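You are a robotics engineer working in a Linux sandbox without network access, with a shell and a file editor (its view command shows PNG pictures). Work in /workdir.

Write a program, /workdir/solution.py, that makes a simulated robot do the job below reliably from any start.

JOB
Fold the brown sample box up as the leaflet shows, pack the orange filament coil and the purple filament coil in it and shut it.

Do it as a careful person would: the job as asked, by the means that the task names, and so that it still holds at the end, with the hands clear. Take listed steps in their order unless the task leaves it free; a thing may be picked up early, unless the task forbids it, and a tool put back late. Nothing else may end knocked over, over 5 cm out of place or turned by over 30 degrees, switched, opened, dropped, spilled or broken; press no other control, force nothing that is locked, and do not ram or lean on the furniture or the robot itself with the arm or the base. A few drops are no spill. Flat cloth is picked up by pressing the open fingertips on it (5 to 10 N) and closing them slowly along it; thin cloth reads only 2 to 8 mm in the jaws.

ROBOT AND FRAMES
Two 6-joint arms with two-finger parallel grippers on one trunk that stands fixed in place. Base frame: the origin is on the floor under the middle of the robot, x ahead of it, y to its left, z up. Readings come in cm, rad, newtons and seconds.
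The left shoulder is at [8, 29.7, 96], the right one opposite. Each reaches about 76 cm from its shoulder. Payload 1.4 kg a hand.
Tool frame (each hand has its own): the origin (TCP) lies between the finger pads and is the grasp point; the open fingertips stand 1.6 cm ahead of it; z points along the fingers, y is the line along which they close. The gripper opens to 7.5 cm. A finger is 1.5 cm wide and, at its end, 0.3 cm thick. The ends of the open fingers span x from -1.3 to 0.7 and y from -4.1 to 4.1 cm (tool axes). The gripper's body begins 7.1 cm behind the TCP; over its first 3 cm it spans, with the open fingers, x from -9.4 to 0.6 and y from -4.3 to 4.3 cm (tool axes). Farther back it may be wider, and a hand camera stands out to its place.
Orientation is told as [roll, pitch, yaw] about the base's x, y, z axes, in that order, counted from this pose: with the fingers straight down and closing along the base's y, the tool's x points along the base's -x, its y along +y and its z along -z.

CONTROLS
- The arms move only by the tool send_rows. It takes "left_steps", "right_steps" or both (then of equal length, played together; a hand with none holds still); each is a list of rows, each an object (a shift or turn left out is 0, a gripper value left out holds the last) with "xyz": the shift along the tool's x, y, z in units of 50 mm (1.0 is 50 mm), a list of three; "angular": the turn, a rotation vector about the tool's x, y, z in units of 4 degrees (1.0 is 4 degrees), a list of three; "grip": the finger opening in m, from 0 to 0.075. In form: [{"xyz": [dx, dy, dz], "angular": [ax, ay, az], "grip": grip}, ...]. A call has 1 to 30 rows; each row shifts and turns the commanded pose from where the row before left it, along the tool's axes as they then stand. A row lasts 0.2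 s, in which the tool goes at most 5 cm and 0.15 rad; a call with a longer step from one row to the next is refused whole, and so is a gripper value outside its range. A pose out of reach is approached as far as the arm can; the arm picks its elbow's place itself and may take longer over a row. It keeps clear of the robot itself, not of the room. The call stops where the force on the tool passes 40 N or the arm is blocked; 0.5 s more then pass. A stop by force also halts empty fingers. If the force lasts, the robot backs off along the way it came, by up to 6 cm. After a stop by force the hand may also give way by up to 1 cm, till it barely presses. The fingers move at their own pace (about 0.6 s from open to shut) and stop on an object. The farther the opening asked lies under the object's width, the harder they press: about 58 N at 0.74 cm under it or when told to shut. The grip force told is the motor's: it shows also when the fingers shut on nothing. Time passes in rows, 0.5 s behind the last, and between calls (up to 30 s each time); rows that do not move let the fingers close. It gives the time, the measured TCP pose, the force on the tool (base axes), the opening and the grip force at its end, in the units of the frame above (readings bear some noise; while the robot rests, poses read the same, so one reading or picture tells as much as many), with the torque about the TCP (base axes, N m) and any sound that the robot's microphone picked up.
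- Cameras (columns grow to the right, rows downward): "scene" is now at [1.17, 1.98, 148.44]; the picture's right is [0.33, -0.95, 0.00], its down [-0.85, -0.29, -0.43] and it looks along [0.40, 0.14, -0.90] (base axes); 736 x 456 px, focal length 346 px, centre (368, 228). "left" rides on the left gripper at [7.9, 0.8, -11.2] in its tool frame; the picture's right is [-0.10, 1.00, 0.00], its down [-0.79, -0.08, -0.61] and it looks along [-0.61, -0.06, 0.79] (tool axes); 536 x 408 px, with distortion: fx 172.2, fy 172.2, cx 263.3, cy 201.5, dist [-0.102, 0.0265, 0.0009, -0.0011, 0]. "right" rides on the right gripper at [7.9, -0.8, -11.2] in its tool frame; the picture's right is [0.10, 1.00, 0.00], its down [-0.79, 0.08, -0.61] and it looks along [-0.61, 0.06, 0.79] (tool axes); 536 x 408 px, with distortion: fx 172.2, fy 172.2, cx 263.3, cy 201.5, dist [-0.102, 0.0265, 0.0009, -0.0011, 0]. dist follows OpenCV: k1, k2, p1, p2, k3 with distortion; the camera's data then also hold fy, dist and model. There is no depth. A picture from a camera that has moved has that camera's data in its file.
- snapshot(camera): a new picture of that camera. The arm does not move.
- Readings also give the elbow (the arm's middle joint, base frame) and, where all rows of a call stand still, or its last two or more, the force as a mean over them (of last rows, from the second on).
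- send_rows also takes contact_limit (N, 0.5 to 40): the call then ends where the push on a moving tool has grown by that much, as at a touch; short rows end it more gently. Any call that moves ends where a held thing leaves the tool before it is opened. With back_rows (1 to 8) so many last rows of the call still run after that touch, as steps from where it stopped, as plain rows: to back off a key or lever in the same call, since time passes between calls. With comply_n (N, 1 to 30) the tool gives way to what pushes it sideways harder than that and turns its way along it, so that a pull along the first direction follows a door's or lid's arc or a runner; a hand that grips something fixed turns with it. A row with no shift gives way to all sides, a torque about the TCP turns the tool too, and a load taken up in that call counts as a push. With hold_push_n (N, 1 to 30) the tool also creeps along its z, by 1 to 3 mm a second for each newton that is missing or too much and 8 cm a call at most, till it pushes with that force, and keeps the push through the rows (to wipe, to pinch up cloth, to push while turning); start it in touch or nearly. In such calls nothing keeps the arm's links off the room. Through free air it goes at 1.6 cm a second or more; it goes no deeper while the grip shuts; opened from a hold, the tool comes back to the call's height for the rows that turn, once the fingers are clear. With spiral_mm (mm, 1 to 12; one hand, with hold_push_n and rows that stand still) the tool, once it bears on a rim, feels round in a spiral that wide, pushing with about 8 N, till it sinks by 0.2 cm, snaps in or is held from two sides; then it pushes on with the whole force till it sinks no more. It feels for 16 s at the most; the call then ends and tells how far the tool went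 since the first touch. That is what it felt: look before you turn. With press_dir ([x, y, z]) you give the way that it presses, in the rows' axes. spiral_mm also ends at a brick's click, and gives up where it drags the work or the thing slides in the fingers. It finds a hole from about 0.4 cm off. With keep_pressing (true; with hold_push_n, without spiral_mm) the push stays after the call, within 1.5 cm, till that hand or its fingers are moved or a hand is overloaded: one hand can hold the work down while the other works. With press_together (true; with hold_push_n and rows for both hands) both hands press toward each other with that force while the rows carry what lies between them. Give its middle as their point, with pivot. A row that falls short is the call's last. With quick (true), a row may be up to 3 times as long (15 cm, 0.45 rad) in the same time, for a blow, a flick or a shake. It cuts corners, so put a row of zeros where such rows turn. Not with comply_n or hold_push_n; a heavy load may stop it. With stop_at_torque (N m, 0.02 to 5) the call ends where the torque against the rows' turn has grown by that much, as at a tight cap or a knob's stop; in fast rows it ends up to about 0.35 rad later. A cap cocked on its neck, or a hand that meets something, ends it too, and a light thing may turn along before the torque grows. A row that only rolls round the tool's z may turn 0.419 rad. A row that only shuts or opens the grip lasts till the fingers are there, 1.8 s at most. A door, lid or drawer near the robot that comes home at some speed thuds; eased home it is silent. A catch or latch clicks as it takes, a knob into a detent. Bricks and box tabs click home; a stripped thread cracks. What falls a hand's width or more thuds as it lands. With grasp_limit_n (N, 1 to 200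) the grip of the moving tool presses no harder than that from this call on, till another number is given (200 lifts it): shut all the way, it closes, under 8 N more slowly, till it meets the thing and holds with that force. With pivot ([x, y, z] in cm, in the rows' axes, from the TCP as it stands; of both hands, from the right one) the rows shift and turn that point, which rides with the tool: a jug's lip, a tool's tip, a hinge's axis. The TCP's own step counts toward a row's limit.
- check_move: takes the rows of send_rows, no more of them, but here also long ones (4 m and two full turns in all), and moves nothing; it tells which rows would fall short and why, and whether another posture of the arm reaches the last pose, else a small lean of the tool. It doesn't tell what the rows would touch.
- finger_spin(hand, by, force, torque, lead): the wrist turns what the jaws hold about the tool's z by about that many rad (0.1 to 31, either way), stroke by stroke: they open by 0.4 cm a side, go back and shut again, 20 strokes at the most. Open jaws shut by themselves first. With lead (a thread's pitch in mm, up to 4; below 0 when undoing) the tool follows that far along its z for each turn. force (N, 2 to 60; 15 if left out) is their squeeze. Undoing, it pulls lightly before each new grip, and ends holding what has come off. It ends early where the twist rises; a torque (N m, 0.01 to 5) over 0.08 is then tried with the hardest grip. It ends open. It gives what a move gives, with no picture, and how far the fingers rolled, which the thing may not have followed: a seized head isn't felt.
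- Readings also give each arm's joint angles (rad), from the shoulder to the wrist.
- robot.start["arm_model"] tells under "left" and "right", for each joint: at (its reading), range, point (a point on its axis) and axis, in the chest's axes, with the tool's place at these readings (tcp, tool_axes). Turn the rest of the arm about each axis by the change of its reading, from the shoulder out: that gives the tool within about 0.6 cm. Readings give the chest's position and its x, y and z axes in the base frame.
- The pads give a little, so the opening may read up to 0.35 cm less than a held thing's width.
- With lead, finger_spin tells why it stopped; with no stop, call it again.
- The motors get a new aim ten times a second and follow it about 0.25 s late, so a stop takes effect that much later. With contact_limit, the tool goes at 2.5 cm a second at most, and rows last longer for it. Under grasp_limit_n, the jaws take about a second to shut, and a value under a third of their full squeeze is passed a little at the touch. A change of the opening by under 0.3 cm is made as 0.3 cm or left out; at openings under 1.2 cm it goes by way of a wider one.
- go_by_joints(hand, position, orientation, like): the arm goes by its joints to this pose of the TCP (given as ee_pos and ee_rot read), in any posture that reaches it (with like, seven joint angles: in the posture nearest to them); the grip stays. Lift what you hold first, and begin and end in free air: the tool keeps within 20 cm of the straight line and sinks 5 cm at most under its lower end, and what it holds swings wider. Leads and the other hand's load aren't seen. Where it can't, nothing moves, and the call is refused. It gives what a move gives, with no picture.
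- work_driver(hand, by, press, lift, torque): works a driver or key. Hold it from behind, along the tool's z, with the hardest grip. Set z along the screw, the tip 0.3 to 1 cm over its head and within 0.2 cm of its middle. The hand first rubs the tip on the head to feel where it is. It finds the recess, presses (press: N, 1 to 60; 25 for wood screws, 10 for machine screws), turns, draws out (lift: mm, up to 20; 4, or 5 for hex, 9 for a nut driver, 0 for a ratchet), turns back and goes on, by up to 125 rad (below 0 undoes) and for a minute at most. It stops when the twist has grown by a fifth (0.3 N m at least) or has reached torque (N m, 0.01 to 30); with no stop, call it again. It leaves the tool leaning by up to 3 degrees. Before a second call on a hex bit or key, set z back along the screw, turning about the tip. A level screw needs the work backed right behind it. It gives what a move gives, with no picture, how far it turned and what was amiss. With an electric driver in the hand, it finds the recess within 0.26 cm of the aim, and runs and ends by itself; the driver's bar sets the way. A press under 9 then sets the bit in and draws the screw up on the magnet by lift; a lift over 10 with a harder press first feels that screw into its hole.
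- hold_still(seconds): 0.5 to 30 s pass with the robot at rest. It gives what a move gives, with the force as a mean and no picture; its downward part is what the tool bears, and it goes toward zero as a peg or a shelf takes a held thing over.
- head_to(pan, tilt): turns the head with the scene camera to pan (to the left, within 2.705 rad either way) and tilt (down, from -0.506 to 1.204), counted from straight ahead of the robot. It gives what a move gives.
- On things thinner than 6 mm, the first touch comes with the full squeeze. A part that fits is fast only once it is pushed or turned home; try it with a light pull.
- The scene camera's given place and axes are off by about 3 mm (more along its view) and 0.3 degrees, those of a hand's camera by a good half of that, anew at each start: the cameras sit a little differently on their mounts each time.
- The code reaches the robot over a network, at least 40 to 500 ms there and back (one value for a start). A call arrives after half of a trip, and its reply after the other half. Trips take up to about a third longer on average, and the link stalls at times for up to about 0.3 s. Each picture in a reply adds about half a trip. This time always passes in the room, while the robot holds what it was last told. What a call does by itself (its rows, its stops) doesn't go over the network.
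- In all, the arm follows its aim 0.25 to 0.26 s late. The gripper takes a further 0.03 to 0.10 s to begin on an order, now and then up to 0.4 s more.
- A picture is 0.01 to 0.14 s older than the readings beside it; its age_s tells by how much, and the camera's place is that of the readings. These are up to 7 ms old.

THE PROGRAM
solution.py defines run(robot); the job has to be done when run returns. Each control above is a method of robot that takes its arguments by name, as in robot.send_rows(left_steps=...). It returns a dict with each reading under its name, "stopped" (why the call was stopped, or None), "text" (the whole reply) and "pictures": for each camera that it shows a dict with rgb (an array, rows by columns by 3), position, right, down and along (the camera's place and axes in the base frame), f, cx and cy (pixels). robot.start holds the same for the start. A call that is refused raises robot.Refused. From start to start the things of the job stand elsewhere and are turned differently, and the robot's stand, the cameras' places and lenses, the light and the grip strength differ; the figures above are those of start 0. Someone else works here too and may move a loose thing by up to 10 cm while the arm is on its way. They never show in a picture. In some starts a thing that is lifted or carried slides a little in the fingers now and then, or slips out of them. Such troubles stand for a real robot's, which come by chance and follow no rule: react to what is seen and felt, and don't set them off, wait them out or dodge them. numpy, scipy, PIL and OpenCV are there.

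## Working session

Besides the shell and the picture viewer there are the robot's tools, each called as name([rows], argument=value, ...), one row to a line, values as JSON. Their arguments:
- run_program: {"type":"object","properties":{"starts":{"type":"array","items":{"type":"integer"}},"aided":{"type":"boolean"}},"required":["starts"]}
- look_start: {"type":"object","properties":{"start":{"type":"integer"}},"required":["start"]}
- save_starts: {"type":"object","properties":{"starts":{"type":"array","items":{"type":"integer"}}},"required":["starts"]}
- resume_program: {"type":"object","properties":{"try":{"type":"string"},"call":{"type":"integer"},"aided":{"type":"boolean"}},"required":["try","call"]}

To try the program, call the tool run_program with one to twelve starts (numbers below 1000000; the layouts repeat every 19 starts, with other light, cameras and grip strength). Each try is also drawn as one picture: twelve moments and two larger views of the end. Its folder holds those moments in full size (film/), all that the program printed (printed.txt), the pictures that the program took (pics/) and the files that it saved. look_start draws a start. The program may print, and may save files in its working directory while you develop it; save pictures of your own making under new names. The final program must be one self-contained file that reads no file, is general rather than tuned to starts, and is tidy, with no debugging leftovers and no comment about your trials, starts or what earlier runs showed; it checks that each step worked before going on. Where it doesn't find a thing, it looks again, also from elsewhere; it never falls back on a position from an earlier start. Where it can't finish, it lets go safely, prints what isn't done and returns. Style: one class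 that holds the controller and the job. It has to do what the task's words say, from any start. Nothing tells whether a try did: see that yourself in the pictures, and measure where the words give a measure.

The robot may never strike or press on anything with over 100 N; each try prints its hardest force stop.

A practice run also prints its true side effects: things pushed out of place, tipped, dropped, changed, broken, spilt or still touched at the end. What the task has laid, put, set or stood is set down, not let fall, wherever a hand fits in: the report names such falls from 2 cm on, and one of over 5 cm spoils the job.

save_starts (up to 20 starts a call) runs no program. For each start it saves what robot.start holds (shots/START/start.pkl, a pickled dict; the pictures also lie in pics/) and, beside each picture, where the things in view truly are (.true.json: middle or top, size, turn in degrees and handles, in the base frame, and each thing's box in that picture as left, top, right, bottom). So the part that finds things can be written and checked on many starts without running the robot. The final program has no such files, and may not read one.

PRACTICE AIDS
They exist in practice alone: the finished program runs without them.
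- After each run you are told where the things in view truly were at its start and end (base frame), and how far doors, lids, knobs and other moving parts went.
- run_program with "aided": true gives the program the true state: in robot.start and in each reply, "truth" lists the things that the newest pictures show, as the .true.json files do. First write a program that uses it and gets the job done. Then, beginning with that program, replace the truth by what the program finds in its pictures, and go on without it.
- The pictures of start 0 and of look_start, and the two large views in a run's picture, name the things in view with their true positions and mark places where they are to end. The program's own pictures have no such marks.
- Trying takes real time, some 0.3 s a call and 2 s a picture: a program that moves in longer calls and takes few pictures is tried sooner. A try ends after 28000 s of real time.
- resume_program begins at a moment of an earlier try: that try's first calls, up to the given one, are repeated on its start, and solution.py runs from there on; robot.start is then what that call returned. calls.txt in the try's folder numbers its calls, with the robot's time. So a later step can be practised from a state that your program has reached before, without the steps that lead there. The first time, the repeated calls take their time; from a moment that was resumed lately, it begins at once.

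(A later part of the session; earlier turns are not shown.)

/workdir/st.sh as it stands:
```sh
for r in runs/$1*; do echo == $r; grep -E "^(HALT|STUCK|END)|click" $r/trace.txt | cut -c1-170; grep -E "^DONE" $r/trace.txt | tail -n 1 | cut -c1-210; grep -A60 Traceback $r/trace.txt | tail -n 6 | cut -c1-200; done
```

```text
truly, parts that move: brown sample box left back ear turns from 90 (shut) to 0 (open) degrees: 0 at the start, -13.8 to 172 on the way, 96 at the end; brown sample box left front ear turns from 90 (shut) to 0 (open) degrees: -0 at the start, -13.8 to 150.8 on the way, 89.6 at the end; brown sample box left side turns from 90 (shut) to 0 (open) degrees: -0 at the start, -0 to 141.5 on the way, 90 at the end; brown sample box left lid wing turns from 90 (shut) to 0 (open) degrees: 0 at the start, 0 to 172 on the way, 98.8 at the end; brown sample box back wall turns from 90 (shut) to 0 (open) degrees: -0 at the start, -1.3 to 90.7 on the way, 88.6 at the end; brown sample box lid turns from 90 (shut) to 0 (open) degrees: 0 at the start, -1.1 to 93.7 on the way, 93.7 at the end; brown sample box inner wall turns from 90 (shut) to 0 (open) degrees: -0 at the start, -0 to 124.3 on the way, 91.9 at the end; brown sample box wall top turns from 90 (shut) to 0 (open) degrees: -0 at the start, -0.8 to 91.3 on the way, 87.4 at the end

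start 269: the program ran to its end; ended at 943 s after 387 calls; force stops 2, the hardest at 40 N; side effects: none; picture: runs/069_start269/film.png
truly, at the start (base frame, cm): brown sample box middle [31.2, 1.0, 74.1], turned 3.0 degrees; orange filament coil middle [29.8, -21.8, 75.0], turned -67.0 degrees; brown sample box inside top [31.2, 1.2, 74.3], turned 3.0 degrees; purple filament coil middle [60.8, -15.3, 74.8], turned 58.0 degrees; brown sample box left side middle [20.6, 0.4, 74.1], turned to -0.0 degrees (shut 90.0, open 0.0); brown sample box back wall middle [30.5, 12.1, 74.1], turned to 0.0 degrees (shut 90.0, open 0.0); brown sample box left back ear middle [20.0, 11.1, 74.1], turned to 0.0 degrees (shut 90.0, open 0.0); brown sample box right side middle [41.7, 1.7, 74.1], turned to -0.0 degrees (shut 90.0, open 0.0); brown sample box front wall middle [31.8, -10.0, 74.1], turned to -0.0 degrees (shut 90.0, open 0.0); brown sample box inner wall middle [32.2, -16.5, 74.1], turned to 0.0 degrees (shut 90.0, open 0.0); brown sample box left front ear middle [21.3, -10.3, 74.1], turned to -0.0 degrees (shut 90.0, open 0.0); brown sample box right back ear middle [41.1, 12.4, 74.1], turned to 0.0 degrees (shut 90.0, open 0.0); brown sample box wall top middle [32.0, -13.3, 74.1], turned to -0.0 degrees (shut 90.0, open 0.0); brown sample box lid middle [29.9, 22.6, 74.1], turned to 0.0 degrees (shut 90.0, open 0.0); brown sample box right front ear middle [42.3, -9.1, 74.2], turned to -0.0 degrees (shut 90.0, open 0.0); brown sample box left lid wing middle [20.4, 22.4, 74.1], turned to 0.0 degrees (shut 90.0, open 0.0)
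truly, at the end (base frame, cm): brown sample box middle [38.1, 5.8, 74.1], turned 0.0 degrees; orange filament coil middle [38.1, 5.8, 75.1], turned -97.0 degrees; brown sample box inside top [38.1, 6.0, 74.3], turned 0.0 degrees; purple filament coil middle [37.9, 6.1, 76.8], turned 42.0 degrees; third computer middle [16.5, 76.0, 82.6], turned 150.0 degrees; brown sample box left back ear middle [33.4, 13.2, 77.0], turned to 99.2 degrees (shut 90.0, open 0.0); brown sample box back wall middle [38.1, 14.0, 77.1], turned to 88.9 degrees (shut 90.0, open 0.0); brown sample box right back ear middle [42.9, 13.1, 77.1], turned to 98.9 degrees (shut 90.0, open 0.0); brown sample box wall top middle [38.0, -2.1, 80.0], turned to 87.3 degrees (shut 90.0, open 0.0); brown sample box front wall middle [38.0, -2.4, 77.1], turned to 89.5 degrees (shut 90.0, open 0.0); brown sample box inner wall middle [38.0, -1.7, 77.1], turned to 92.0 degrees (shut 90.0, open 0.0); brown sample box left lid wing middle [30.9, 6.2, 77.4], turned to 91.6 degrees (shut 90.0, open 0.0); brown sample box lid middle [38.1, 6.4, 79.6], turned to 93.3 degrees (shut 90.0, open 0.0); brown sample box lid flap middle [38.0, -1.3, 76.9], turned to 86.7 degrees (shut 90.0, open 0.0); brown sample box left side middle [30.4, 5.9, 77.1], turned to 90.1 degrees (shut 90.0, open 0.0); leaflet middle [65.8, 27.7, 87.3], turned -79.0 degrees
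truly, parts that move: brown sample box left side turns from 90 (shut) to 0 (open) degrees: -0 at the start, -0 to 145 on the way, 90.1 at the end; brown sample box back wall turns from 90 (shut) to 0 (open) degrees: 0 at the start, -1.4 to 90.8 on the way, 88.9 at the end; brown sample box left back ear turns from 90 (shut) to 0 (open) degrees: 0 at the start, -23.3 to 172 on the way, 99.2 at the end; brown sample box right side turns from 90 (shut) to 0 (open) degrees: -0 at the start, -0 to 141.4 on the way, 90 at the end; brown sample box front wall turns from 90 (shut) to 0 (open) degrees: -0 at the start, -2.8 to 90.5 on the way, 89.5 at the end; brown sample box inner wall turns from 90 (shut) to 0 (open) degrees: 0 at the start, 0 to 138.7 on the way, 92 at the end; brown sample box left front ear turns from 90 (shut) to 0 (open) degrees: -0 at the start, -23.4 to 150.3 on the way, 89.6 at the end; brown sample box right back ear turns from 90 (shut) to 0 (open) degrees: 0 at the start, -13.5 to 172 on the way, 98.9 at the end

start 293: the program ran to its end; ended at 762 s after 345 calls; force stops 2, the hardest at 40 N; side effects: none; picture: runs/069_start293/film.png
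truly, at the start (base frame, cm): brown sample box middle [47.2, 20.3, 74.2], turned -7.0 degrees; orange filament coil middle [40.7, -16.0, 74.8], turned -113.0 degrees; brown sample box inside top [47.3, 20.5, 74.3], turned -7.0 degrees; purple filament coil middle [64.6, -21.6, 74.8], turned 150.0 degrees; brown sample box left lid wing middle [40.7, 43.3, 74.2], turned to -0.0 degrees (shut 90.0, open 0.0); brown sample box left back ear middle [38.2, 32.4, 74.2], turned to -0.0 degrees (shut 90.0, open 0.0); third computer middle [26.5, 76.0, 82.6], turned 150.0 degrees; brown sample box lid middle [50.0, 41.8, 74.2], turned to 0.0 degrees (shut 90.0, open 0.0); brown sample box lid flap middle [51.3, 51.8, 74.1], turned to -0.0 degrees (shut 90.0, open 0.0); brown sample box left side middle [36.8, 21.7, 74.2], turned to -0.0 degrees (shut 90.0, open 0.0); brown sample box back wall middle [48.7, 31.3, 74.2], turned to -0.1 degrees (shut 90.0, open 0.0); brown sample box right lid wing middle [59.4, 40.9, 74.2], turned to -0.0 degrees (shut 90.0, open 0.0)
truly, at the end (base frame, cm): brown sample box middle [38.3, 5.6, 74.1], turned 34.0 degrees; orange filament coil middle [40.1, -21.7, 74.8], turned -124.0 degrees; brown sample box inside top [38.3, 5.8, 74.3], turned 34.0 degrees; purple filament coil middle [64.6, -21.6, 74.8], turned 150.0 degrees; brown sample box lid flap middle [21.6, 30.8, 76.4], turned to 67.2 degrees (shut 90.0, open 0.0); brown sample box right lid wing middle [33.9, 29.1, 75.0], turned to 23.4 degrees (shut 90.0, open 0.0); brown sample box lid middle [26.4, 23.6, 74.1], turned to -0.0 degrees (shut 90.0, open 0.0); third computer middle [26.5, 76.0, 82.6], turned 150.0 degrees; brown sample box left lid wing middle [18.3,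 18.7, 74.2], turned to 0.3 degrees (shut 90.0, open 0.0); brown sample box right back ear middle [38.0, 14.6, 77.1], turned to 93.1 degrees (shut 90.0, open 0.0); brown sample box back wall middle [32.2, 14.9, 74.1], turned to 0.0 degrees (shut 90.0, open 0.0); brown sample box left back ear middle [30.3, 9.1, 77.1], turned to 100.2 degrees (shut 90.0, open 0.0); brown sample box right side middle [44.7, 9.9, 77.1], turned to 89.6 degrees (shut 90.0, open 0.0); brown sample box wall top middle [42.7, -0.9, 80.0], turned to 89.5 degrees (shut 90.0, open 0.0)
truly, parts that move: brown sample box left lid wing turns from 90 (shut) to 0 (open) degrees: -0 at the start, -0 to 0.4 on the way, 0.3 at the end; brown sample box left back ear turns from 90 (shut) to 0 (open) degrees: -0 at the start, -16.1 to 172 on the way, 100.2 at the end; brown sample box lid turns from 90 (shut) to 0 (open) degrees: 0 at the start, -0.7 to 3.9 on the way, -0 at the end; brown sample box lid flap turns from 90 (shut) to 0 (open) degrees: -0 at the start, -0 to 122.8 on the way, 67.2 at the end; brown sample box left side turns from 90 (shut) to 0 (open) degrees: -0 at the start, -0 to 142.3 on the way, 89.8 at the end; brown sample box back wall turns from 90 (shut) to 0 (open) degrees: -0.1 at the start, -1.1 to 2.3 on the way, 0 at the end; brown sample box right lid wing turns from 90 (shut) to 0 (open) degrees: -0 at the start, -0.1 to 161.5 on the way, 23.4 at the end; brown sample box left front ear turns from 90 (shut) to 0 (open) degrees: 0 at the start, -16.1 to 150.6 on the way, 89.6 at the end
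Not done: folding the box, packing the coils, shutting the box (a panel does not stay up: ('wing', 1)).

start 314: the program ran to its end; ended at 882 s after 421 calls; force stops 3, the hardest at 48 N; side effects: none; picture: runs/069_start314/film.png
truly, at the start (base frame, cm): brown sample box middle [49.6, 18.7, 74.1], turned -15.0 degrees; orange filament coil middle [48.8, -14.6, 74.8], turned 166.0 degrees; brown sample box inside top [49.6, 18.9, 74.3], turned -15.0 degrees; purple filament coil middle [68.4, -9.7, 74.8], turned -39.0 degrees; brown sample box left lid wing middle [46.2, 42.4, 74.1], turned to 0.0 degrees (shut 90.0, open 0.0); third computer middle [26.5, 81.0, 82.6], turned 150.0 degrees; brown sample box left back ear middle [42.2, 31.9, 74.1], turned to 0.0 degrees (shut 90.0, open 0.0); brown sample box lid flap middle [57.8, 49.4, 74.1], turned to 0.0 degrees (shut 90.0, open 0.0); brown sample box lid middle [55.2, 39.6, 74.1], turned to 0.0 degrees (shut 90.0, open 0.0); brown sample box back wall middle [52.4, 29.4, 74.1], turned to -0.0 degrees (shut 90.0, open 0.0); brown sample box left side middle [39.4, 21.5, 74.1], turned to -0.0 degrees (shut 90.0, open 0.0); brown sample box right lid wing middle [64.4, 37.5, 74.1], turned to 0.0 degrees (shut 90.0, open 0.0)
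truly, at the end (base frame, cm): brown sample box middle [38.6, 5.6, 74.1], turned 1.0 degrees; orange filament coil middle [38.6, 6.2, 75.1], turned 136.0 degrees; brown sample box inside top [38.6, 5.7, 74.3], turned 1.0 degrees; purple filament coil middle [38.3, 6.1, 76.8], turned -45.0 degrees; third computer middle [26.5, 81.0, 82.6], turned 150.0 degrees; brown sample box left back ear middle [33.7, 12.9, 77.1], turned to 98.1 degrees (shut 90.0, open 0.0); brown sample box back wall middle [38.5, 13.8, 77.1], turned to 88.8 degrees (shut 90.0, open 0.0); brown sample box right back ear middle [43.2, 13.2, 77.0], turned to 95.7 degrees (shut 90.0, open 0.0); brown sample box wall top middle [38.6, -2.3, 80.0], turned to 84.5 degrees (shut 90.0, open 0.0); brown sample box front wall middle [38.6, -2.6, 77.1], turned to 89.5 degrees (shut 90.0, open 0.0); brown sample box left lid wing middle [31.4, 5.9, 77.4], turned to 90.1 degrees (shut 90.0, open 0.0); brown sample box inner wall middle [38.6, -1.9, 77.1], turned to 94.8 degrees (shut 90.0, open 0.0); brown sample box lid middle [38.5, 6.2, 79.7], turned to 93.3 degrees (shut 90.0, open 0.0); brown sample box left side middle [30.9, 5.5, 77.1], turned to 90.0 degrees (shut 90.0, open 0.0); brown sample box lid flap middle [38.6, -1.5, 76.9], turned to 86.7 degrees (shut 90.0, open 0.0)
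truly, parts that move: brown sample box left lid wing turns from 90 (shut) to 0 (open) degrees: 0 at the start, 0 to 160.9 on the way, 90.1 at the end; brown sample box left back ear turns from 90 (shut) to 0 (open) degrees: 0 at the start, -12.9 to 172 on the way, 98.1 at the end; brown sample box lid flap turns from 90 (shut) to 0 (open) degrees: 0 at the start, 0 to 128 on the way, 86.7 at the end; brown sample box lid turns from 90 (shut) to 0 (open) degrees: 0 at the start, -9.5 to 93.3 on the way, 93.3 at the end; brown sample box back wall turns from 90 (shut) to 0 (open) degrees: -0 at the start, -1 to 90.7 on the way, 88.8 at the end; brown sample box left side turns from 90 (shut) to 0 (open) degrees: -0 at the start, -0 to 141 on the way, 90 at the end; brown sample box right lid wing turns from 90 (shut) to 0 (open) degrees: 0 at the start, 0 to 162 on the way, 90.8 at the end; brown sample box left front ear turns from 90 (shut) to 0 (open) degrees: -0 at the start, -12.9 to 150.6 on the way, 89.6 at the end

start 323: the program ran to its end; ended at 910 s after 401 calls; force stops 4, the hardest at 40 N; side effects: none; picture: runs/069_start323/film.png
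truly, at the start (base frame, cm): brown sample box middle [36.8, 16.1, 74.1], turned -25.0 degrees; orange filament coil middle [33.5, -9.5, 75.0], turned 175.0 degrees; brown sample box inside top [36.8, 16.3, 74.3], turned -25.0 degrees; purple filament coil middle [61.1, -3.7, 74.8], turned 91.0 degrees; brown sample box left side middle [27.2, 20.5, 74.2], turned to -0.0 degrees (shut 90.0, open 0.0); brown sample box left back ear middle [31.7, 30.3, 74.2], turned to 0.0 degrees (shut 90.0, open 0.0); brown sample box back wall middle [41.4, 26.2, 74.1], turned to 0.0 degrees (shut 90.0, open 0.0); brown sample box left front ear middle [22.7, 10.7, 74.2], turned to 0.0 degrees (shut 90.0, open 0.0); brown sample box front wall middle [32.1, 6.0, 74.2], turned to -0.0 degrees (shut 90.0, open 0.0); brown sample box right side middle [46.4, 11.7, 74.1], turned to 0.0 degrees (shut 90.0, open 0.0); brown sample box left lid wing middle [37.3, 40.0, 74.1], turned to 0.0 degrees (shut 90.0, open 0.0); brown sample box right back ear middle [50.8, 21.5, 74.2], turned to 0.0 degrees (shut 90.0, open 0.0); brown sample box lid middle [45.8, 35.8, 74.1], turned to 0.0 degrees (shut 90.0, open 0.0); brown sample box wall top middle [30.8, 3.1, 74.2], turned to -0.0 degrees (shut 90.0, open 0.0); brown sample box inner wall middle [29.5, 0.2, 74.1], turned to -0.0 degrees (shut 90.0, open 0.0); brown sample box right front ear middle [41.9, 1.9, 74.1], turned to -0.0 degrees (shut 90.0, open 0.0)
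truly, at the end (base frame, cm): brown sample box middle [37.7, 6.2, 74.1], turned 0.0 degrees; orange filament coil middle [37.9, 6.3, 75.1], turned 147.0 degrees; brown sample box inside top [37.7, 6.4, 74.3], turned 0.0 degrees; purple filament coil middle [37.4, 7.1, 76.8], turned 70.0 degrees; brown sample box left back ear middle [32.9, 14.0, 77.1], turned to 90.5 degrees (shut 90.0, open 0.0); brown sample box back wall middle [37.6, 14.5, 77.1], turned to 88.0 degrees (shut 90.0, open 0.0); brown sample box right back ear middle [42.3, 14.0, 77.1], turned to 90.4 degrees (shut 90.0, open 0.0); brown sample box wall top middle [37.7, -1.6, 80.0], turned to 87.7 degrees (shut 90.0, open 0.0); brown sample box left lid wing middle [30.5, 6.6, 77.4], turned to 90.4 degrees (shut 90.0, open 0.0); brown sample box lid middle [37.7, 6.9, 79.7], turned to 94.1 degrees (shut 90.0, open 0.0); brown sample box front wall middle [37.7, -2.0, 77.1], turned to 89.5 degrees (shut 90.0, open 0.0); brown sample box left side middle [30.0, 6.2, 77.1], turned to 89.9 degrees (shut 90.0, open 0.0); brown sample box inner wall middle [37.7, -1.3, 77.1], turned to 91.5 degrees (shut 90.0, open 0.0); brown sample box lid flap middle [37.7, -0.8, 77.0], turned to 85.8 degrees (shut 90.0, open 0.0)
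truly, parts that move: brown sample box left side turns from 90 (shut) to 0 (open) degrees: -0 at the start, -0 to 143.6 on the way, 89.9 at the end; brown sample box left back ear turns from 90 (shut) to 0 (open) degrees: 0 at the start, -19.4 to 172.1 on the way, 90.5 at the end; brown sample box back wall turns from 90 (shut) to 0 (open) degrees: 0 at the start, -1.2 to 90.6 on the way, 88 at the end; brown sample box left front ear turns from 90 (shut) to 0 (open) degrees: 0 at the start, -19.4 to 149.8 on the way, 89.6 at the end; brown sample box front wall turns from 90 (shut) to 0 (open) degrees: -0 at the start, -3.7 to 92.5 on the way, 89.5 at the end; brown sample box right side turns from 90 (shut) to 0 (open) degrees: 0 at the start, 0 to 141.4 on the way, 89.7 at the end; brown sample box left lid wing turns from 90 (shut) to 0 (open) degrees: 0 at the start, 0 to 159.9 on the way, 90.4 at the end; brown sample box right back ear turns from 90 (shut) to 0 (open) degrees: 0 at the start, -13.5 to 172 on the way, 90.4 at the end

start 346: the program ran to its end; ended at 915 s after 424 calls; force stops 5, the hardest at 40 N; side effects: none; picture: runs/069_start346/film.png
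truly, at the start (base frame, cm): brown sample box middle [32.1, 28.1, 74.2], turned 2.0 degrees; orange filament coil middle [31.8, 0.7, 74.8], turned -17.0 degrees; brown sample box inside top [32.1, 28.3, 74.3], turned 2.0 degrees; purple filament coil middle [57.7, 0.9, 74.8], turned 177.0 degrees; brown sample box left side middle [21.5, 27.7, 74.2], turned to -0.0 degrees (shut 90.0, open 0.0); brown sample box left back ear middle [21.1, 38.4, 74.2], turned to -0.0 degrees (shut 90.0, open 0.0); brown sample box back wall middle [31.6, 39.2, 74.2], turned to -0.1 degrees (shut 90.0, open 0.0); brown sample box left front ear middle [22.0, 16.9, 74.2], turned to 0.0 degrees (shut 90.0, open 0.0); brown sample box front wall middle [32.6, 17.1, 74.2], turned to 0.0 degrees (shut 90.0, open 0.0); brown sample box right side middle [42.6, 28.6, 74.2], turned to -0.0 degrees (shut 90.0, open 0.0); brown sample box wall top middle [32.7, 13.8, 74.2], turned to -0.0 degrees (shut 90.0, open 0.0); brown sample box right back ear middle [42.2, 39.3, 74.2], turned to -0.0 degrees (shut 90.0, open 0.0); brown sample box inner wall middle [32.8, 10.6, 74.2], turned to -0.0 degrees (shut 90.0, open 0.0); brown sample box left lid wing middle [21.7, 49.7, 74.2], turned to -0.0 degrees (shut 90.0, open 0.0); brown sample box lid middle [31.1, 49.7, 74.2], turned to 0.0 degrees (shut 90.0, open 0.0); brown sample box right front ear middle [43.1, 17.8, 74.2], turned to 0.0 degrees (shut 90.0, open 0.0)
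truly, at the end (base frame, cm): brown sample box middle [38.2, 5.6, 74.1], turned 1.0 degrees; orange filament coil middle [38.3, 5.4, 75.1], turned -73.0 degrees; brown sample box inside top [38.2, 5.8, 74.3], turned 1.0 degrees; purple filament coil middle [38.5, 5.8, 76.8], turned 139.0 degrees; leaflet middle [61.7, 41.8, 87.3], turned -84.0 degrees; brown sample box left back ear middle [33.4, 13.1, 77.1], turned to 94.3 degrees (shut 90.0, open 0.0); brown sample box back wall middle [38.1, 13.8, 77.1], turned to 88.4 degrees (shut 90.0, open 0.0); brown sample box right back ear middle [42.8, 13.3, 77.1], turned to 94.4 degrees (shut 90.0, open 0.0); brown sample box wall top middle [38.4, -2.3, 80.0], turned to 86.9 degrees (shut 90.0, open 0.0); brown sample box front wall middle [38.4, -2.6, 77.1], turned to 89.5 degrees (shut 90.0, open 0.0); brown sample box inner wall middle [38.4, -1.9, 77.1], turned to 92.4 degrees (shut 90.0, open 0.0); brown sample box lid flap middle [38.4, -1.5, 77.0], turned to 86.4 degrees (shut 90.0, open 0.0); brown sample box left lid wing middle [31.0, 5.8, 77.4], turned to 88.9 degrees (shut 90.0, open 0.0); brown sample box lid middle [38.2, 6.2, 79.7], turned to 93.5 degrees (shut 90.0, open 0.0); brown sample box left side middle [30.6, 5.4, 77.1], turned to 89.8 degrees (shut 90.0, open 0.0)
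truly, parts that move: brown sample box left side turns from 90 (shut) to 0 (open) degrees: -0 at the start, -0 to 143 on the way, 89.8 at the end; brown sample box left back ear turns from 90 (shut) to 0 (open) degrees: -0 at the start, -17.8 to 172 on the way, 94.3 at the end; brown sample box back wall turns from 90 (shut) to 0 (open) degrees: -0.1 at the start, -1 to 90.6 on the way, 88.4 at the end; brown sample box left front ear turns from 90 (shut) to 0 (open) degrees: 0 at the start, -17.8 to 150.1 on the way, 89.6 at the end; brown sample box front wall turns from 90 (shut) to 0 (open) degrees: 0 at the start, -1.6 to 90.5 on the way, 89.5 at the end; brown sample box right side turns from 90 (shut) to 0 (open) degrees: -0 at the start, -0 to 141.6 on the way, 89.8 at the end; brown sample box wall top turns from 90 (shut) to 0 (open) degrees: -0 at the start, -0.6 to 90.6 on the way, 86.9 at the end; brown sample box right back ear turns from 90 (shut) to 0 (open) degrees: -0 at the start, -14 to 172 on the way, 94.4 at the end

start 370: the program ran to its end; ended at 903 s after 391 calls; force stops 0; side effects: none; picture: runs/069_start370/film.png
truly, at the start (base frame, cm): brown sample box middle [40.8, 36.9, 74.2], turned 37.0 degrees; orange filament coil middle [41.7, -9.3, 74.8], turned 141.0 degrees; brown sample box inside top [40.7, 37.0, 74.3], turned 37.0 degrees; purple filament coil middle [61.4, -6.6, 74.8], turned 174.0 degrees; brown sample box left side middle [32.4, 30.5, 74.2], turned to -0.0 degrees (shut 90.0, open 0.0); brown sample box left front ear middle [38.9, 22.0, 74.2], turned to 0.0 degrees (shut 90.0, open 0.0); brown sample box left back ear middle [25.9, 39.1, 74.2], turned to -0.0 degrees (shut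 90.0, open 0.0); brown sample box front wall middle [47.5, 28.1, 74.2], turned to 0.0 degrees (shut 90.0, open 0.0); brown sample box back wall middle [34.1, 45.7, 74.2], turned to -0.1 degrees (shut 90.0, open 0.0); brown sample box wall top middle [49.5, 25.5, 74.2], turned to -0.0 degrees (shut 90.0, open 0.0); brown sample box inner wall middle [51.4, 23.0, 74.2], turned to -0.0 degrees (shut 90.0, open 0.0); brown sample box left lid wing middle [20.0, 48.7, 74.2], turned to -0.0 degrees (shut 90.0, open 0.0); brown sample box right side middle [49.3, 43.3, 74.2], turned to -0.0 degrees (shut 90.0, open 0.0); brown sample box lid middle [27.8, 54.1, 74.2], turned to 0.0 degrees (shut 90.0, open 0.0); brown sample box right front ear middle [55.7, 34.7, 74.2], turned to 0.0 degrees (shut 90.0, open 0.0); brown sample box right back ear middle [42.7, 51.9, 74.2], turned to -0.0 degrees (shut 90.0, open 0.0)
truly, at the end (base frame, cm): brown sample box middle [38.0, 5.5, 74.1], turned -1.0 degrees; brown sample box inside top [38.1, 5.7, 74.3], turned -1.0 degrees; purple filament coil middle [38.1, 6.0, 76.8], turned 151.0 degrees; brown sample box left back ear middle [33.4, 12.8, 77.0], turned to 100.6 degrees (shut 90.0, open 0.0); brown sample box back wall middle [38.2, 13.7, 77.1], turned to 89.0 degrees (shut 90.0, open 0.0); brown sample box right back ear middle [42.9, 12.7, 77.0], turned to 100.1 degrees (shut 90.0, open 0.0); brown sample box wall top middle [37.9, -2.4, 80.0], turned to 86.6 degrees (shut 90.0, open 0.0); brown sample box front wall middle [37.9, -2.7, 77.1], turned to 89.5 degrees (shut 90.0, open 0.0); brown sample box left lid wing middle [30.9, 5.9, 77.4], turned to 90.3 degrees (shut 90.0, open 0.0); brown sample box inner wall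 middle [38.0, -2.0, 77.1], turned to 92.7 degrees (shut 90.0, open 0.0); brown sample box lid middle [38.1, 6.1, 79.6], turned to 93.2 degrees (shut 90.0, open 0.0); brown sample box left side middle [30.4, 5.6, 77.1], turned to 90.3 degrees (shut 90.0, open 0.0); brown sample box lid flap middle [38.0, -1.6, 76.9], turned to 86.8 degrees (shut 90.0, open 0.0)
truly, parts that move: brown sample box left side turns from 90 (shut) to 0 (open) degrees: -0 at the start, -0 to 142.9 on the way, 90.3 at the end; brown sample box left front ear turns from 90 (shut) to 0 (open) degrees: 0 at the start, -17.6 to 150.2 on the way, 89.6 at the end; brown sample box left back ear turns from 90 (shut) to 0 (open) degrees: -0 at the start, -17.6 to 172 on the way, 100.6 at the end; brown sample box front wall turns from 90 (shut) to 0 (open) degrees: 0 at the start, -1.4 to 90.5 on the way, 89.5 at the end; brown sample box back wall turns from 90 (shut) to 0 (open) degrees: -0.1 at the start, -1.3 to 90.8 on the way, 89 at the end; brown sample box wall top turns from 90 (shut) to 0 (open) degrees: -0 at the start, -0.6 to 90.1 on the way, 86.6 at the end; brown sample box inner wall turns from 90 (shut) to 0 (open) degrees: -0 at the start, -0 to 124.5 on the way, 92.7 at the end; brown sample box left lid wing turns from 90 (shut) to 0 (open) degrees: -0 at the start, -0 to 159.4 on the way, 90.3 at the end

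start 385: the program ran to its end; ended at 783 s after 370 calls; force stops 2, the hardest at 40 N; side effects: none; picture: runs/069_start385/film.png
truly, at the start (base frame, cm): brown sample box middle [43.0, 7.9, 74.1], turned -25.0 degrees; orange filament coil middle [40.3, -22.4, 74.8], turned 124.0 degrees; brown sample box inside top [43.1, 8.0, 74.3], turned -25.0 degrees; purple filament coil middle [61.5, -19.5, 74.8], turned -11.0 degrees; brown sample box inner wall middle [35.5, -7.9, 74.1], turned to -0.0 degrees (shut 90.0, open 0.0); brown sample box wall top middle [36.9, -5.1, 74.1], turned to -0.0 degrees (shut 90.0, open 0.0); brown sample box right front ear middle [47.9, -6.4, 74.1], turned to -0.0 degrees (shut 90.0, open 0.0); brown sample box front wall middle [38.2, -2.1, 74.1], turned to -0.0 degrees (shut 90.0, open 0.0); brown sample box left lid wing middle [43.9, 31.8, 74.1], turned to 0.0 degrees (shut 90.0, open 0.0); brown sample box left back ear middle [38.1, 22.1, 74.1], turned to 0.0 degrees (shut 90.0, open 0.0); brown sample box left front ear middle [28.9, 2.7, 74.1], turned to -0.0 degrees (shut 90.0, open 0.0); brown sample box right side middle [52.5, 3.3, 74.1], turned to -0.0 degrees (shut 90.0, open 0.0); third computer middle [26.5, 76.0, 82.6], turned 150.0 degrees; brown sample box lid middle [52.3, 27.4, 74.1], turned to 0.0 degrees (shut 90.0, open 0.0); brown sample box lid flap middle [56.6, 36.5, 74.1], turned to 0.0 degrees (shut 90.0, open 0.0); brown sample box left side middle [33.5, 12.4, 74.1], turned to -0.0 degrees (shut 90.0, open 0.0)
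truly, at the end (base frame, cm): brown sample box middle [38.4, 5.6, 74.1], turned 0.0 degrees; orange filament coil middle [38.5, 5.7, 75.1], turned 108.0 degrees; brown sample box inside top [38.4, 5.7, 74.3], turned 0.0 degrees; purple filament coil middle [37.9, 6.2, 76.8], turned -19.0 degrees; third computer middle [26.5, 76.0, 82.6], turned 150.0 degrees; brown sample box left back ear middle [33.6, 12.9, 77.1], turned to 98.6 degrees (shut 90.0, open 0.0); brown sample box back wall middle [38.4, 13.8, 77.1], turned to 88.9 degrees (shut 90.0, open 0.0); brown sample box right back ear middle [43.1, 13.0, 77.1], turned to 98.6 degrees (shut 90.0, open 0.0); brown sample box wall top middle [38.5, -2.3, 80.0], turned to 87.5 degrees (shut 90.0, open 0.0); brown sample box front wall middle [38.5, -2.6, 77.1], turned to 89.5 degrees (shut 90.0, open 0.0); brown sample box inner wall middle [38.5, -1.9, 77.1], turned to 91.8 degrees (shut 90.0, open 0.0); brown sample box lid flap middle [38.5, -1.5, 77.0], turned to 86.9 degrees (shut 90.0, open 0.0); brown sample box left lid wing middle [31.1, 5.9, 77.4], turned to 88.3 degrees (shut 90.0, open 0.0); brown sample box lid middle [38.4, 6.2, 79.7], turned to 93.1 degrees (shut 90.0, open 0.0)
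truly, parts that move: brown sample box inner wall turns from 90 (shut) to 0 (open) degrees: -0 at the start, -0 to 125.2 on the way, 91.8 at the end; brown sample box wall top turns from 90 (shut) to 0 (open) degrees: -0 at the start, -0.4 to 91.1 on the way, 87.5 at the end; brown sample box right front ear turns from 90 (shut) to 0 (open) degrees: -0 at the start, -10.3 to 147.7 on the way, 89.6 at the end; brown sample box front wall turns from 90 (shut) to 0 (open) degrees: -0 at the start, -1.7 to 90.7 on the way, 89.5 at the end; brown sample box left lid wing turns from 90 (shut) to 0 (open) degrees: 0 at the start, 0 to 158 on the way, 88.3 at the end; brown sample box left back ear turns from 90 (shut) to 0 (open) degrees: 0 at the start, -13.9 to 172 on the way, 98.6 at the end; brown sample box left front ear turns from 90 (shut) to 0 (open) degrees: -0 at the start, -13.9 to 150.7 on the way, 89.6 at the end; brown sample box right side turns from 90 (shut) to 0 (open) degrees: -0 at the start, -0 to 139.8 on the way, 89.9 at the end
```

```bash
cd /workdir && sh st.sh 069; grep -c leant runs/069*/trace.txt | grep -v ':0'; cat runs/069*/printed.txt
```

```text
== runs/069_start223
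HALT 183 fold_last_ear twist_ear check_grasp : the jaws do not hold what they should
HALT 194 fold_last_ear twist_ear check_grasp : the jaws do not hold what they should
HALT 205 fold_last_ear twist_ear check_grasp : the jaws do not hold what they should
HALT 216 fold_last_ear twist_ear check_grasp : the jaws do not hold what they should
STUCK 220 the last ear does not stay in
END 221 467.3
DONE 176 t=365 the ears do not stay in | inner=38 Sn=81? EnF=78 EnB=82 Sf=78? EfB=82 | box(40.1,6.7,0)
== runs/069_start241
   TEXT heard: click, click
HALT 374 raise_back : stopped in row 15 (left hand): the force on the tool passed its limit 
END 448 1148.4
DONE 445 t=1139 the lid does not stay shut | front=90 top=88 inner=91 back=88 lid=94 flap=86 Sn=90 Wn=92 EnF=90? EnB=93 Sf=90 Wf=93 EfF=90? EfB=92 | box(42.1,6.1,0.7)
== runs/069_start262
   TEXT heard: click, click
END 408 857.7
DONE 405 t=851 the lid does not stay shut | front=90 top=87 inner=92 back=89 lid=94 flap=86 Sn=90 Wn=99 EnF=90? EnB=96 Sf=91 Wf=89 EfF=90? EfB=97 | box(43.0,4.9,0)
== runs/069_start269
   TEXT heard: click, click
END 387 942.3
DONE 384 t=934 the lid does not stay shut | front=90 top=87 inner=92 back=89 lid=93 flap=87 Sn=90 Wn=92 EnF=90? EnB=99 Sf=90 Wf=93 EfF=90? EfB=99 | box(38.1,5.8,-0.5)
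== runs/069_start293
   TEXT heard: click, click
HALT 284 crease review look : the box is not where it was
STUCK 343 a panel does not stay up: ('wing', 1)
END 345 761.7
DONE 253 t=544 a panel does not stay up: flap | front=90 top=90 inner=90? flap=69 Sn=90 EnF=90 EnB=101 Sf=90 EfF=90? EfB=93 | box(42.3,10.2,0.4)
== runs/069_start314
   TEXT heard: click, click
HALT 347 raise_back : stopped in row 14 (left hand): the force on the tool passed its limit 
END 421 881.5
DONE 418 t=874 the lid does not stay shut | front=90 top=84 inner=95 back=89 lid=93 flap=87 Sn=90 Wn=90 EnF=90? EnB=98 Sf=90 Wf=91 EfF=90? EfB=96 | box(38.6,5.6,0.5)
== runs/069_start323
   TEXT heard: click, click
END 401 909.4
DONE 398 t=901 the lid does not stay shut | front=90 top=88 inner=92 back=88 lid=94 flap=86 Sn=90 Wn=90 EnF=90? EnB=90 Sf=90 Wf=92 EfF=90? EfB=90 | box(37.7,6.2,0.4)
== runs/069_start346
HALT 31 bring_box drag_box look : the box is not where it was
HALT 205 close_front raise_front look : the box is not where it was
   TEXT heard: click, click
END 424 914.9
DONE 421 t=907 the lid does not stay shut | front=90 top=87 inner=92 back=88 lid=94 flap=86 Sn=90 Wn=89 EnF=90? EnB=94 Sf=90 Wf=92 EfF=90? EfB=94 | box(38.2,5.6,1.1)
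== runs/069_start370
   TEXT heard: click, click
END 391 903.2
DONE 388 t=895 the lid does not stay shut | front=90 top=87 inner=93 back=89 lid=93 flap=87 Sn=90 Wn=90 EnF=90? EnB=101 Sf=90 Wf=93 EfF=90? EfB=100 | box(38.0,5.5,-0.9)
== runs/069_start385
   TEXT heard: click, click
END 370 782.7
DONE 367 t=776 the lid does not stay shut | front=90 top=88 inner=92 back=89 lid=93 flap=87 Sn=90 Wn=88 EnF=90? EnB=99 Sf=90 Wf=90 EfF=90? EfB=99 | box(38.4,5.6,0.4)
Not done: folding the box, packing the coils, shutting the box (the last ear does not stay in).
Not done: folding the box, packing the coils, shutting the box (a panel does not stay up: ('wing', 1)).
```

```bash
cd /workdir && python3 tr.py 069_start223 168 200 t | cut -c1-200; echo; python3 tr.py 069_start293 253 310 t | cut -c1-200
```

```text
#168 L(-8.6,-11.3,9.1) d(-0.5,0.4,0) F(-3,5,0) g3.5
#169 see l 0.66 err(-0.5,0.3,0.6)
#170 L(-8.1,-11.2,4.0) d(0,-0.4,-0.1) F(0,-4,3) g0.2 Sn=84 EnF=-3 box(40.3,16.1,0.4) tilt1
#171 L(-6.4,-4.8,4.2) d(0.2,0.2,0) F(3,1,3) g0.2 EnF=151 box(40.1,16.1,0.7) tilt1
#172 L(-5.1,-8.0,9.4) d(-0.3,0,-0.1) F(0,1,-3) g3.0 Sn=81 EnF=78 box(40.0,16.1,1.1) tilt1
#173 see l 0.72 err(-0.8,0.1,0.4) inner:43/38  box(40.1,16.1,1.1) tilt1
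#174 L(0.1,14.0,12.0) d(-0.5,0,-0.1) F(0,1,-3) g0.0  box(40.1,16.1,1.2) tilt1
#175 R(5.5,-17.8,2.5) d(-0.2,0.2,-0.2) F(5,2,-3) g0.2  box(40.1,6.8,0) tilt1
#176 R(5.0,-20.8,11.2) d(0,-0.2,-0.2) F(0,2,-2) g4.5
DONE 176 the ears do not stay in |
#177 L(-0.2,12.6,9.9) d(-0.1,0.2,-0.3) F(6,0,-1) g0.0
#178 see l 0.78 err(-0.5,0.2,0.4) inner:43/38
#179 L(0,11.0,0.3) d(-0.3,-0.1,-0.1) F(0,-1,6) g0.0
#180 L(0,11.0,0.3) d(-0.7,0,-0.5) F(3,0,17) g0.0
#181 R(9.0,-12.0,9.1) d(-0.3,0.1,0.5) F(-10,-5,-1) g3.5
#182 see r 0.56 err(0.0,0.1,0.9)
#183 R(8.2,-12.2,4.0) d(0.9,0.3,1.5) F(0,0,1) g0.0
HALT 183 fold_last_ear twist_ear check_grasp : the jaws do not hold what they should
#184 L(-0.1,11.0,15.6) d(-0.1,-0.3,0.1) F(1,-2,-1) g0.0
#185 R(8.0,-12.3,15.3) d(-0.9,-0.8,-1.2) F(3,1,-1) g0.0 MISS 1.1
#186 L(-12.2,39.4,20.0) d(0.3,0.3,0.9) F(3,3,2) g0.0 R(-13.9,-46.5,20.0) d(0.1,-0.1,0.3) F(3,0,3) g0.0
#187 see s 0.81 err(-0.5,0.2,-0.3) EfF:44/0
#188 L(-0.1,12.6,10.0) d(0,-0.1,-0.1) F(0,0,3) g0.0
#189 see l 0.74 err(-0.5,0.1,0.0) EfF:44/0
#190 L(0,11.0,0.3) d(-0.2,0,-0.1) F(1,0,6) g0.0
#191 L(0,11.0,0.3) d(-0.5,0.2,-0.5) F(1,-2,17) g0.0
#192 R(5.7,-11.0,9.4) d(-0.2,0.5,0) F(-7,-4,0) g3.5
#193 see r 0.58 err(-0.3,0.1,0.4) EfF:35/0
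#194 R(5.1,-11.0,4.4) d(0,0.6,0.2) F(0,0,2) g0.0
HALT 194 fold_last_ear twist_ear check_grasp : the jaws do not hold what they should
#195 L(-0.1,11.0,15.6) d(0,-0.3,0) F(0,-1,-4) g0.0
#196 R(5.1,-11.0,15.5) d(-0.4,0.1,-0.7) F(0,0,-3) g0.0
#197 L(-12.3,39.2,20.0) d(0.3,0.2,0.9) F(4,2,1) g0.0 R(-13.0,-46.8,20.0) d(0.3,-0.2,0.4) F(3,-2,2) g0.0
#198 see s 0.81 err(-0.4,0.2,0.1) EfF:43/0
#199 L(-0.1,12.6,10.0) d(0.1,-0.1,-0.1) F(1,0,3) g0.0
#200 see l 0.75 err(-0.4,0.2,0.2) EfF:42/0

#253 see l 0.78 err(-0.7,0.2,0.2) top:84/90
DONE 253 a panel does not stay up: flap |
#254 L(10.0,23.0,8.9) d(-0.5,0.1,0.1) F(-10,1,-2) g7.5
#255 L(6.2,23.0,4.0) d(-0.3,0,-0.2) F(1,0,2) g7.5
#256 see l 0.63 err(-0.6,0.1,-0.1) top:84/90
#257 L(5.8,23.0,0.3) d(0.4,0.1,0.1) F(0,1,2) g6.9
#258 L(6.9,23.0,0.3) d(-1.7,-0.1,-0.6) F(-5,0,25) g4.5 Wf=47
#259 L(6.3,23.0,5.5) d(0.6,0,0) F(-7,-1,0) g7.5 Wf=14
#260 see l 0.59 err(-1.1,0.2,0.3) top:84/90
#261 L(5.8,23.0,0.3) d(0.4,-0.2,0.4) F(0,0,4) g6.8 Wf=10 box(42.2,10.3,-0.7) tilt8
#262 L(6.9,23.0,0.3) d(-1.3,-0.4,-0.8) F(-1,0,18) g3.9  box(41.4,10.2,0.2)
#263 L(6.3,23.0,5.5) d(-0.2,0,0.1) F(-9,-1,0) g7.5
#264 see l 0.63 err(-0.8,0.2,0.5) top:84/90
#265 L(5.8,23.0,0.3) d(0.5,0,0.2) F(0,0,3) g6.8
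#266 L(6.9,23.0,0.3) d(-1.1,-0.4,-0.6) F(-2,0,21) g4.4 Wf=61
#267 L(6.3,23.0,5.5) d(0.6,-0.2,0) F(-7,-1,1) g7.5 Wf=28
#268 see l 0.56 err(-1.1,0.3,0.6) top:84/90 Wf:22/28
#269 L(7.0,23.0,3.4) d(0,-0.1,0.4) F(6,-1,5) g0.2 Wf=89 box(40.4,10.3,0.2)
#270 L(7.2,23.0,3.4) d(-1.2,0.1,0.4) F(-8,1,2) g0.2  box(41.0,10.3,0)
#271 L(5.0,23.0,2.5) d(-0.1,0.1,0.1) F(-1,1,10) g0.2 Wf=131 box(43.5,10.2,1.0)
#273 L(3.7,23.0,6.3) d(-0.4,0.2,-0.4) F(0,1,-3) g7.5 Wf=73 box(44.2,9.8,0.5)
#274 see l 0.63 err(-0.8,0.3,0.1) top:84/90
#275 L(3.3,23.0,0.8) d(-0.9,-0.2,-0.6) F(0,0,18) g2.5 Wf=157 box(43.8,9.6,2.4)
TEXT stopped (left hand): the force on the tool passed its limit at 40 N (the readings are from after the stop); CMD=MEAS
#277 L(2.0,23.0,6.5) d(5.2,0.8,7.6) F(0,1,-2) g7.5 Wf=82 box(44.1,9.8,0)
#278 see l 0.62 err(-1.0,0.2,0.1) top:84/90
#280 L(2.7,23.0,0.6) d(3.0,-0.5,2.0) F(-5,-1,2) g2.6 Wf=86 box(41.7,9.2,20.1)
#282 L(1.4,23.0,6.5) d(5.1,1.0,7.3) F(-1,1,-2) g7.5
#283 see l 0.31 err(1.4,0.8,-19.7) top:84/90 Wf:96/86
#284 see l 0.32 err(1.4,0.8,-19.7) top:84/90 Wf:106/86
HALT 284 crease review look : the box is not where it was
#285 L(5.1,23.0,15.4) d(1.9,-0.3,7.7) F(0,1,-2) g7.5
#286 R(-11.1,-35.0,15.4) d(-0.3,-0.1,-0.3) F(0,1,-4) g0.0
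#287 L(-16.2,35.9,20.0) d(1.8,-0.7,1.9) F(2,1,2) g7.5 R(-16.4,-49.9,20.0) d(-0.2,0,0.1) F(5,-1,2) g0.0
#288 see s 0.86 err(-1.0,0.0,-0.5) top:84/90 Wf:74/86
#289 L(10.1,22.9,8.8) d(4.9,-1.8,6.5) F(-5,2,-2) g7.5
#290 L(6.2,23.0,6.9) d(5.7,-1.7,5.3) F(0,-1,0) g7.5
#291 see l 0.58 err(-0.9,0.0,-0.3) top:84/90
#293 L(2.8,23.0,0.9) d(3.6,-0.9,0) F(-1,0,3) g2.9 Wf=91 box(40.8,8.5,35.0)
#295 L(1.4,23.0,6.5) d(6.1,-1.2,4.0) F(1,0,-2) g7.5 Wf=86
#296 see l 0.33 err(0.0,0.7,-15.7) top:84/90
#297 see l 0.57 err(-1.2,-0.1,-0.7) top:84/90
#299 L(2.8,23.0,0.9) d(6.7,-3.9,0.5) F(0,-1,5) g3.0 Wf=27 box(39.0,8.0,28.7) tilt27
#301 L(1.4,23.0,6.5) d(6.0,-3.0,1.7) F(1,1,-2) g7.5 Wf=49
#302 see l 0.60 err(-1.0,0.1,0.6) top:84/90
#304 L(4.4,23.0,0.5) d(6.0,-2.9,0.5) F(-3,3,3) g1.7 Wf=23 box(38.7,7.7,28.6) tilt22
#306 L(3.5,23.0,6.5) d(6.0,-2.3,2.6) F(1,1,-3) g7.5 Wf=47 box(38.6,8.4,22.7)
#307 see l 0.60 err(-1.0,0.1,0.5) top:84/90 Wf:52/47
#308 L(4.2,23.0,9.0) d(4.8,-1.7,3.2) F(-4,1,-1) g7.5
#309 see l 0.62 err(-1.2,0.2,0.2) top:84/90
#310 L(10.0,23.0,8.9) d(4.3,-1.6,5.0) F(-7,1,-2) g7.5
```

```bash
cd /workdir && python3 tr.py 069_start241 360 392 ts | cut -c1-200; echo; python3 tr.py 069_start314 338 362 ts | cut -c1-200; echo;  python3 tr.py 069_start346 28 36 t | cut -c1-200; python3 tr.py 069_start346 200 211 t | cut -c1-200
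```

```text
#360 L(-7.7,1.5,4.2) d(0.4,0,0) F(-2,2,2) g0.2  box(41.7,6.5,0.4) tilt2
#361 L(-8.0,1.5,9.0) d(0,0.6,0.3) F(2,0,-2) g4.0
#362 see l 0.75 err(-0.4,-0.3,-0.2) top:84/90
#363 L(-0.2,31.6,8.8) d(0.2,0.3,-0.3) F(6,3,0) g4.5
#364 R(0.7,0.2,9.8) d(-0.4,-0.1,-0.2) F(-5,-4,1) g0.0
#365 see r 0.81 err(-0.3,-0.1,-0.2) top:84/90
#366 R(1.0,2.0,0.3) d(-0.2,-0.1,0.2) F(1,1,6) g0.0
#367 R(1.0,2.0,0.3) d(-0.4,-0.2,0) F(1,0,10) g0.0
#368 L(0,32.0,8.7) d(-0.4,-0.1,0.1) F(-5,-3,0) g4.5
#369 see l 0.74 err(-0.3,-0.1,-0.3) top:84/90
#370 L(0,30.2,3.0) d(0.4,0,0.1) F(-1,2,4) g0.2
#371 L(0,16.2,21.1) d(0.3,0,-0.1) F(-2,5,-3) g0.2 flap=63 back=53 lid=13
#372 L(0,26.5,21.7) d(-0.2,0.4,-0.1) F(0,-1,-2) g4.5 flap=70 back=14
#373 see l 0.76 err(-0.2,-0.1,-0.8) top:84/90 lid:0/13
TEXT stopped in row 15 (left hand): the force on the tool passed its limit at 40 N (the readings are from after the stop); CMD=MEAS
#374 L(-0.6,32.1,0.8) d(0,0,0) F(-4,-3,2) g0.0 top=89 lid=0
HALT 374 raise_back : stopped in row 15 (left hand): the force on the tool passed its limit
#375 L(-0.6,32.0,16.0) d(-0.4,-0.3,-0.2) F(-1,-2,-4) g0.0
#377 R(1.0,1.9,15.6) d(-0.4,0,-0.7) F(1,-1,-3) g0.0
#379 L(-14.4,39.3,20.0) d(0.2,0.1,0.1) F(5,3,3) g0.0 R(-14.7,-46.4,20.0) d(-0.4,0.3,-0.1) F(4,0,2) g0.0
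#380 see s 0.88 err(-0.2,0.0,-0.3) top:84/89
#381 L(0,31.0,14.1) d(0.1,0.1,-0.2) F(-6,-2,-0) g4.5
#382 R(0.9,0.4,9.9) d(-0.4,0.2,-0.1) F(-6,-3,0) g0.0
#383 see r 0.82 err(-0.2,0.0,-0.3) top:84/89
#384 R(1.0,2.0,0.3) d(-0.1,-0.1,0.1) F(1,0,6) g0.0
#385 R(1.0,2.0,0.3) d(-0.3,-0.2,-0.1) F(3,2,10) g0.0
#386 L(0,26.9,1.2) d(-0.5,-0.2,-0.5) F(4,4,-2) g0.0
#387 L(0,7.6,13.0) d(-0.1,-0.2,-0.2) F(6,3,-2) g0.0 back=91 lid=8
#388 L(0,29.2,21.2) d(-0.2,-0.3,0) F(-1,0,-2) g0.0 back=33 lid=0
#389 R(1.0,-25.0,13.9) d(-0.5,-0.1,-0.5) F(2,0,-2) g0.0
#390 see r 0.78 err(-0.2,-0.1,-0.3) top:84/89
DONE 390 the back wall does not come up |
#391 R(1.0,-25.0,15.6) d(-0.2,-0.2,-0.3) F(-1,0,-3) g0.0
#392 R(-15.2,-46.2,20.0) d(-0.2,0.1,0.1) F(3,-1,2) g0.0

#339 R(1.0,2.0,0.3) d(0,0,0.1) F(1,1,6) g0.0
#340 R(1.0,2.0,0.3) d(-0.2,-0.1,-0.1) F(0,1,9) g0.0
#341 L(0,32.1,8.7) d(-0.5,0.1,0) F(-4,-3,0) g4.5
#343 L(0,30.2,3.0) d(0.1,-0.1,-0.1) F(0,2,4) g0.2
#344 L(0,16.2,21.2) d(0.1,0,-0.2) F(-3,6,-2) g0.2 flap=62 back=53 lid=12
#345 L(0,26.5,21.7) d(0,0.5,0.2) F(1,-1,-2) g4.5 flap=68 back=13 lid=0
TEXT stopped in row 14 (left hand): the force on the tool passed its limit at 40 N (the readings are from after the stop); CMD=MEAS
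#347 L(-0.4,32.5,0.9) d(0,0,0) F(-2,-4,3) g0.0
HALT 347 raise_back : stopped in row 14 (left hand): the force on the tool passed its limit
#348 L(-0.4,32.5,16.0) d(-0.1,0.2,-0.4) F(1,-1,-2) g0.0
#350 R(1.0,2.0,15.6) d(-0.3,-0.1,-0.8) F(-1,-1,-3) g0.0
#352 L(-11.2,39.1,20.0) d(0.3,0.1,0.1) F(3,1,3) g0.0 R(-10.6,-46.6,20.0) d(-0.5,0.1,0) F(4,-2,3) g0.0
#354 L(0,31.0,14.2) d(0.1,0.1,-0.3) F(-4,-2,-1) g4.5
#355 R(0.9,0.4,9.9) d(-0.4,0,-0.2) F(-5,-3,1) g0.0
#357 R(1.0,2.0,0.3) d(0,0,0.1) F(0,0,6) g0.0
#358 R(1.0,2.0,0.3) d(-0.3,-0.1,-0.1) F(0,1,9) g0.0
#359 L(0,26.9,1.3) d(-0.7,-0.3,-0.4) F(3,3,-3) g0.0
#360 L(0,7.7,13.0) d(-0.2,-0.2,-0.1) F(5,3,-2) g0.0 back=90 lid=8
#361 L(0,29.2,21.2) d(0.2,-0.2,0.2) F(-1,0,-2) g0.0 back=31 lid=0 box(38.2,6.0,0.4)
#362 R(1.0,-25.0,13.9) d(-0.5,-0.3,-0.6) F(2,0,-2) g0.0

#28 coil orange (29.7,-14.2) true ([29.9, -14.5, 74.8], 0)
#28 coil purple (57.3,1.1) true ([57.7, 0.9, 74.8], 0)
DONE 28  |
DONE 28  |
#29 L(5.2,11.1,9.0) d(-0.5,-0.3,-0.1) F(-4,-3,1) g0.0 R(4.9,-11.2,8.9) d(-1.0,0.8,0.3) F(-6,-6,0) g0.0
#30 see l 0.82 err(0.0,0.2,-0.2)
#31 see r 0.37 err(0.0,0.2,-0.2)
HALT 31 bring_box drag_box look : the box is not where it was
#32 L(5.2,11.0,15.6) d(-0.4,-0.4,0) F(-1,0,-3) g0.0
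#33 R(4.8,-11.2,15.6) d(-0.8,0.2,-0.8) F(0,0,-3) g0.0
#34 L(-4.4,17.7,20.0) d(-0.5,-0.2,0.1) F(5,2,2) g0.0 R(-7.8,-68.2,20.0) d(-0.4,0.1,-0.1) F(3,-1,2) g0.0
#35 see s 0.86 err(0.3,0.2,0.1)
#36 L(5.1,11.1,8.9) d(0.2,0.3,-0.1) F(-5,-2,-0) g0.0 R(4.9,-11.2,8.9) d(-0.5,0.5,-0.2) F(-6,-6,1) g0.0
#200 R(0,-17.4,2.4) d(-0.4,0,-0.2) F(-4,-2,4) g0.2
#201 R(0,-8.5,9.9) d(-0.2,0.8,0.2) F(-4,-9,-1) g0.2 inner=27 Sf=77 EfF=86 Sn=78 EnF=87 front=79
#202 R(0,-14.2,12.2) d(-0.3,0.3,0.2) F(0,0,-2) g4.5 inner=42 EfF=76 EnF=78 front=36
#203 R(1.1,-19.3,12.6) d(0.3,-0.3,-0.5) F(1,0,2) g5.5
#204 R(1.0,-19.2,5.8) d(-0.3,-0.3,-0.3) F(1,0,1) g5.5
#205 see r 0.45 err(0.3,0.0,-0.2) inner:47/42 Sf:84/77
HALT 205 close_front raise_front look : the box is not where it was
#206 L(1.0,2.6,15.6) d(0.2,-0.1,0.2) F(0,1,-1) g0.0
#207 R(1.0,-19.2,16.2) d(0.2,-0.3,-0.1) F(1,0,-3) g7.5
#208 L(-10.0,38.3,20.0) d(-0.5,-0.4,-0.2) F(3,2,-1) g0.0 R(-11.0,-47.7,20.0) d(-0.3,0.2,0.1) F(3,-1,1) g7.5
#209 see s 0.84 err(0.1,0.1,-0.3) inner:47/42 EnB:71/82 Sf:83/77 EfB:75/81
#210 L(0.9,4.1,9.9) d(-0.1,-0.1,-0.3) F(0,0,2) g0.0
#211 see l 0.68 err(0.1,0.1,0.0) EnB:72/82 Sf:83/77
```

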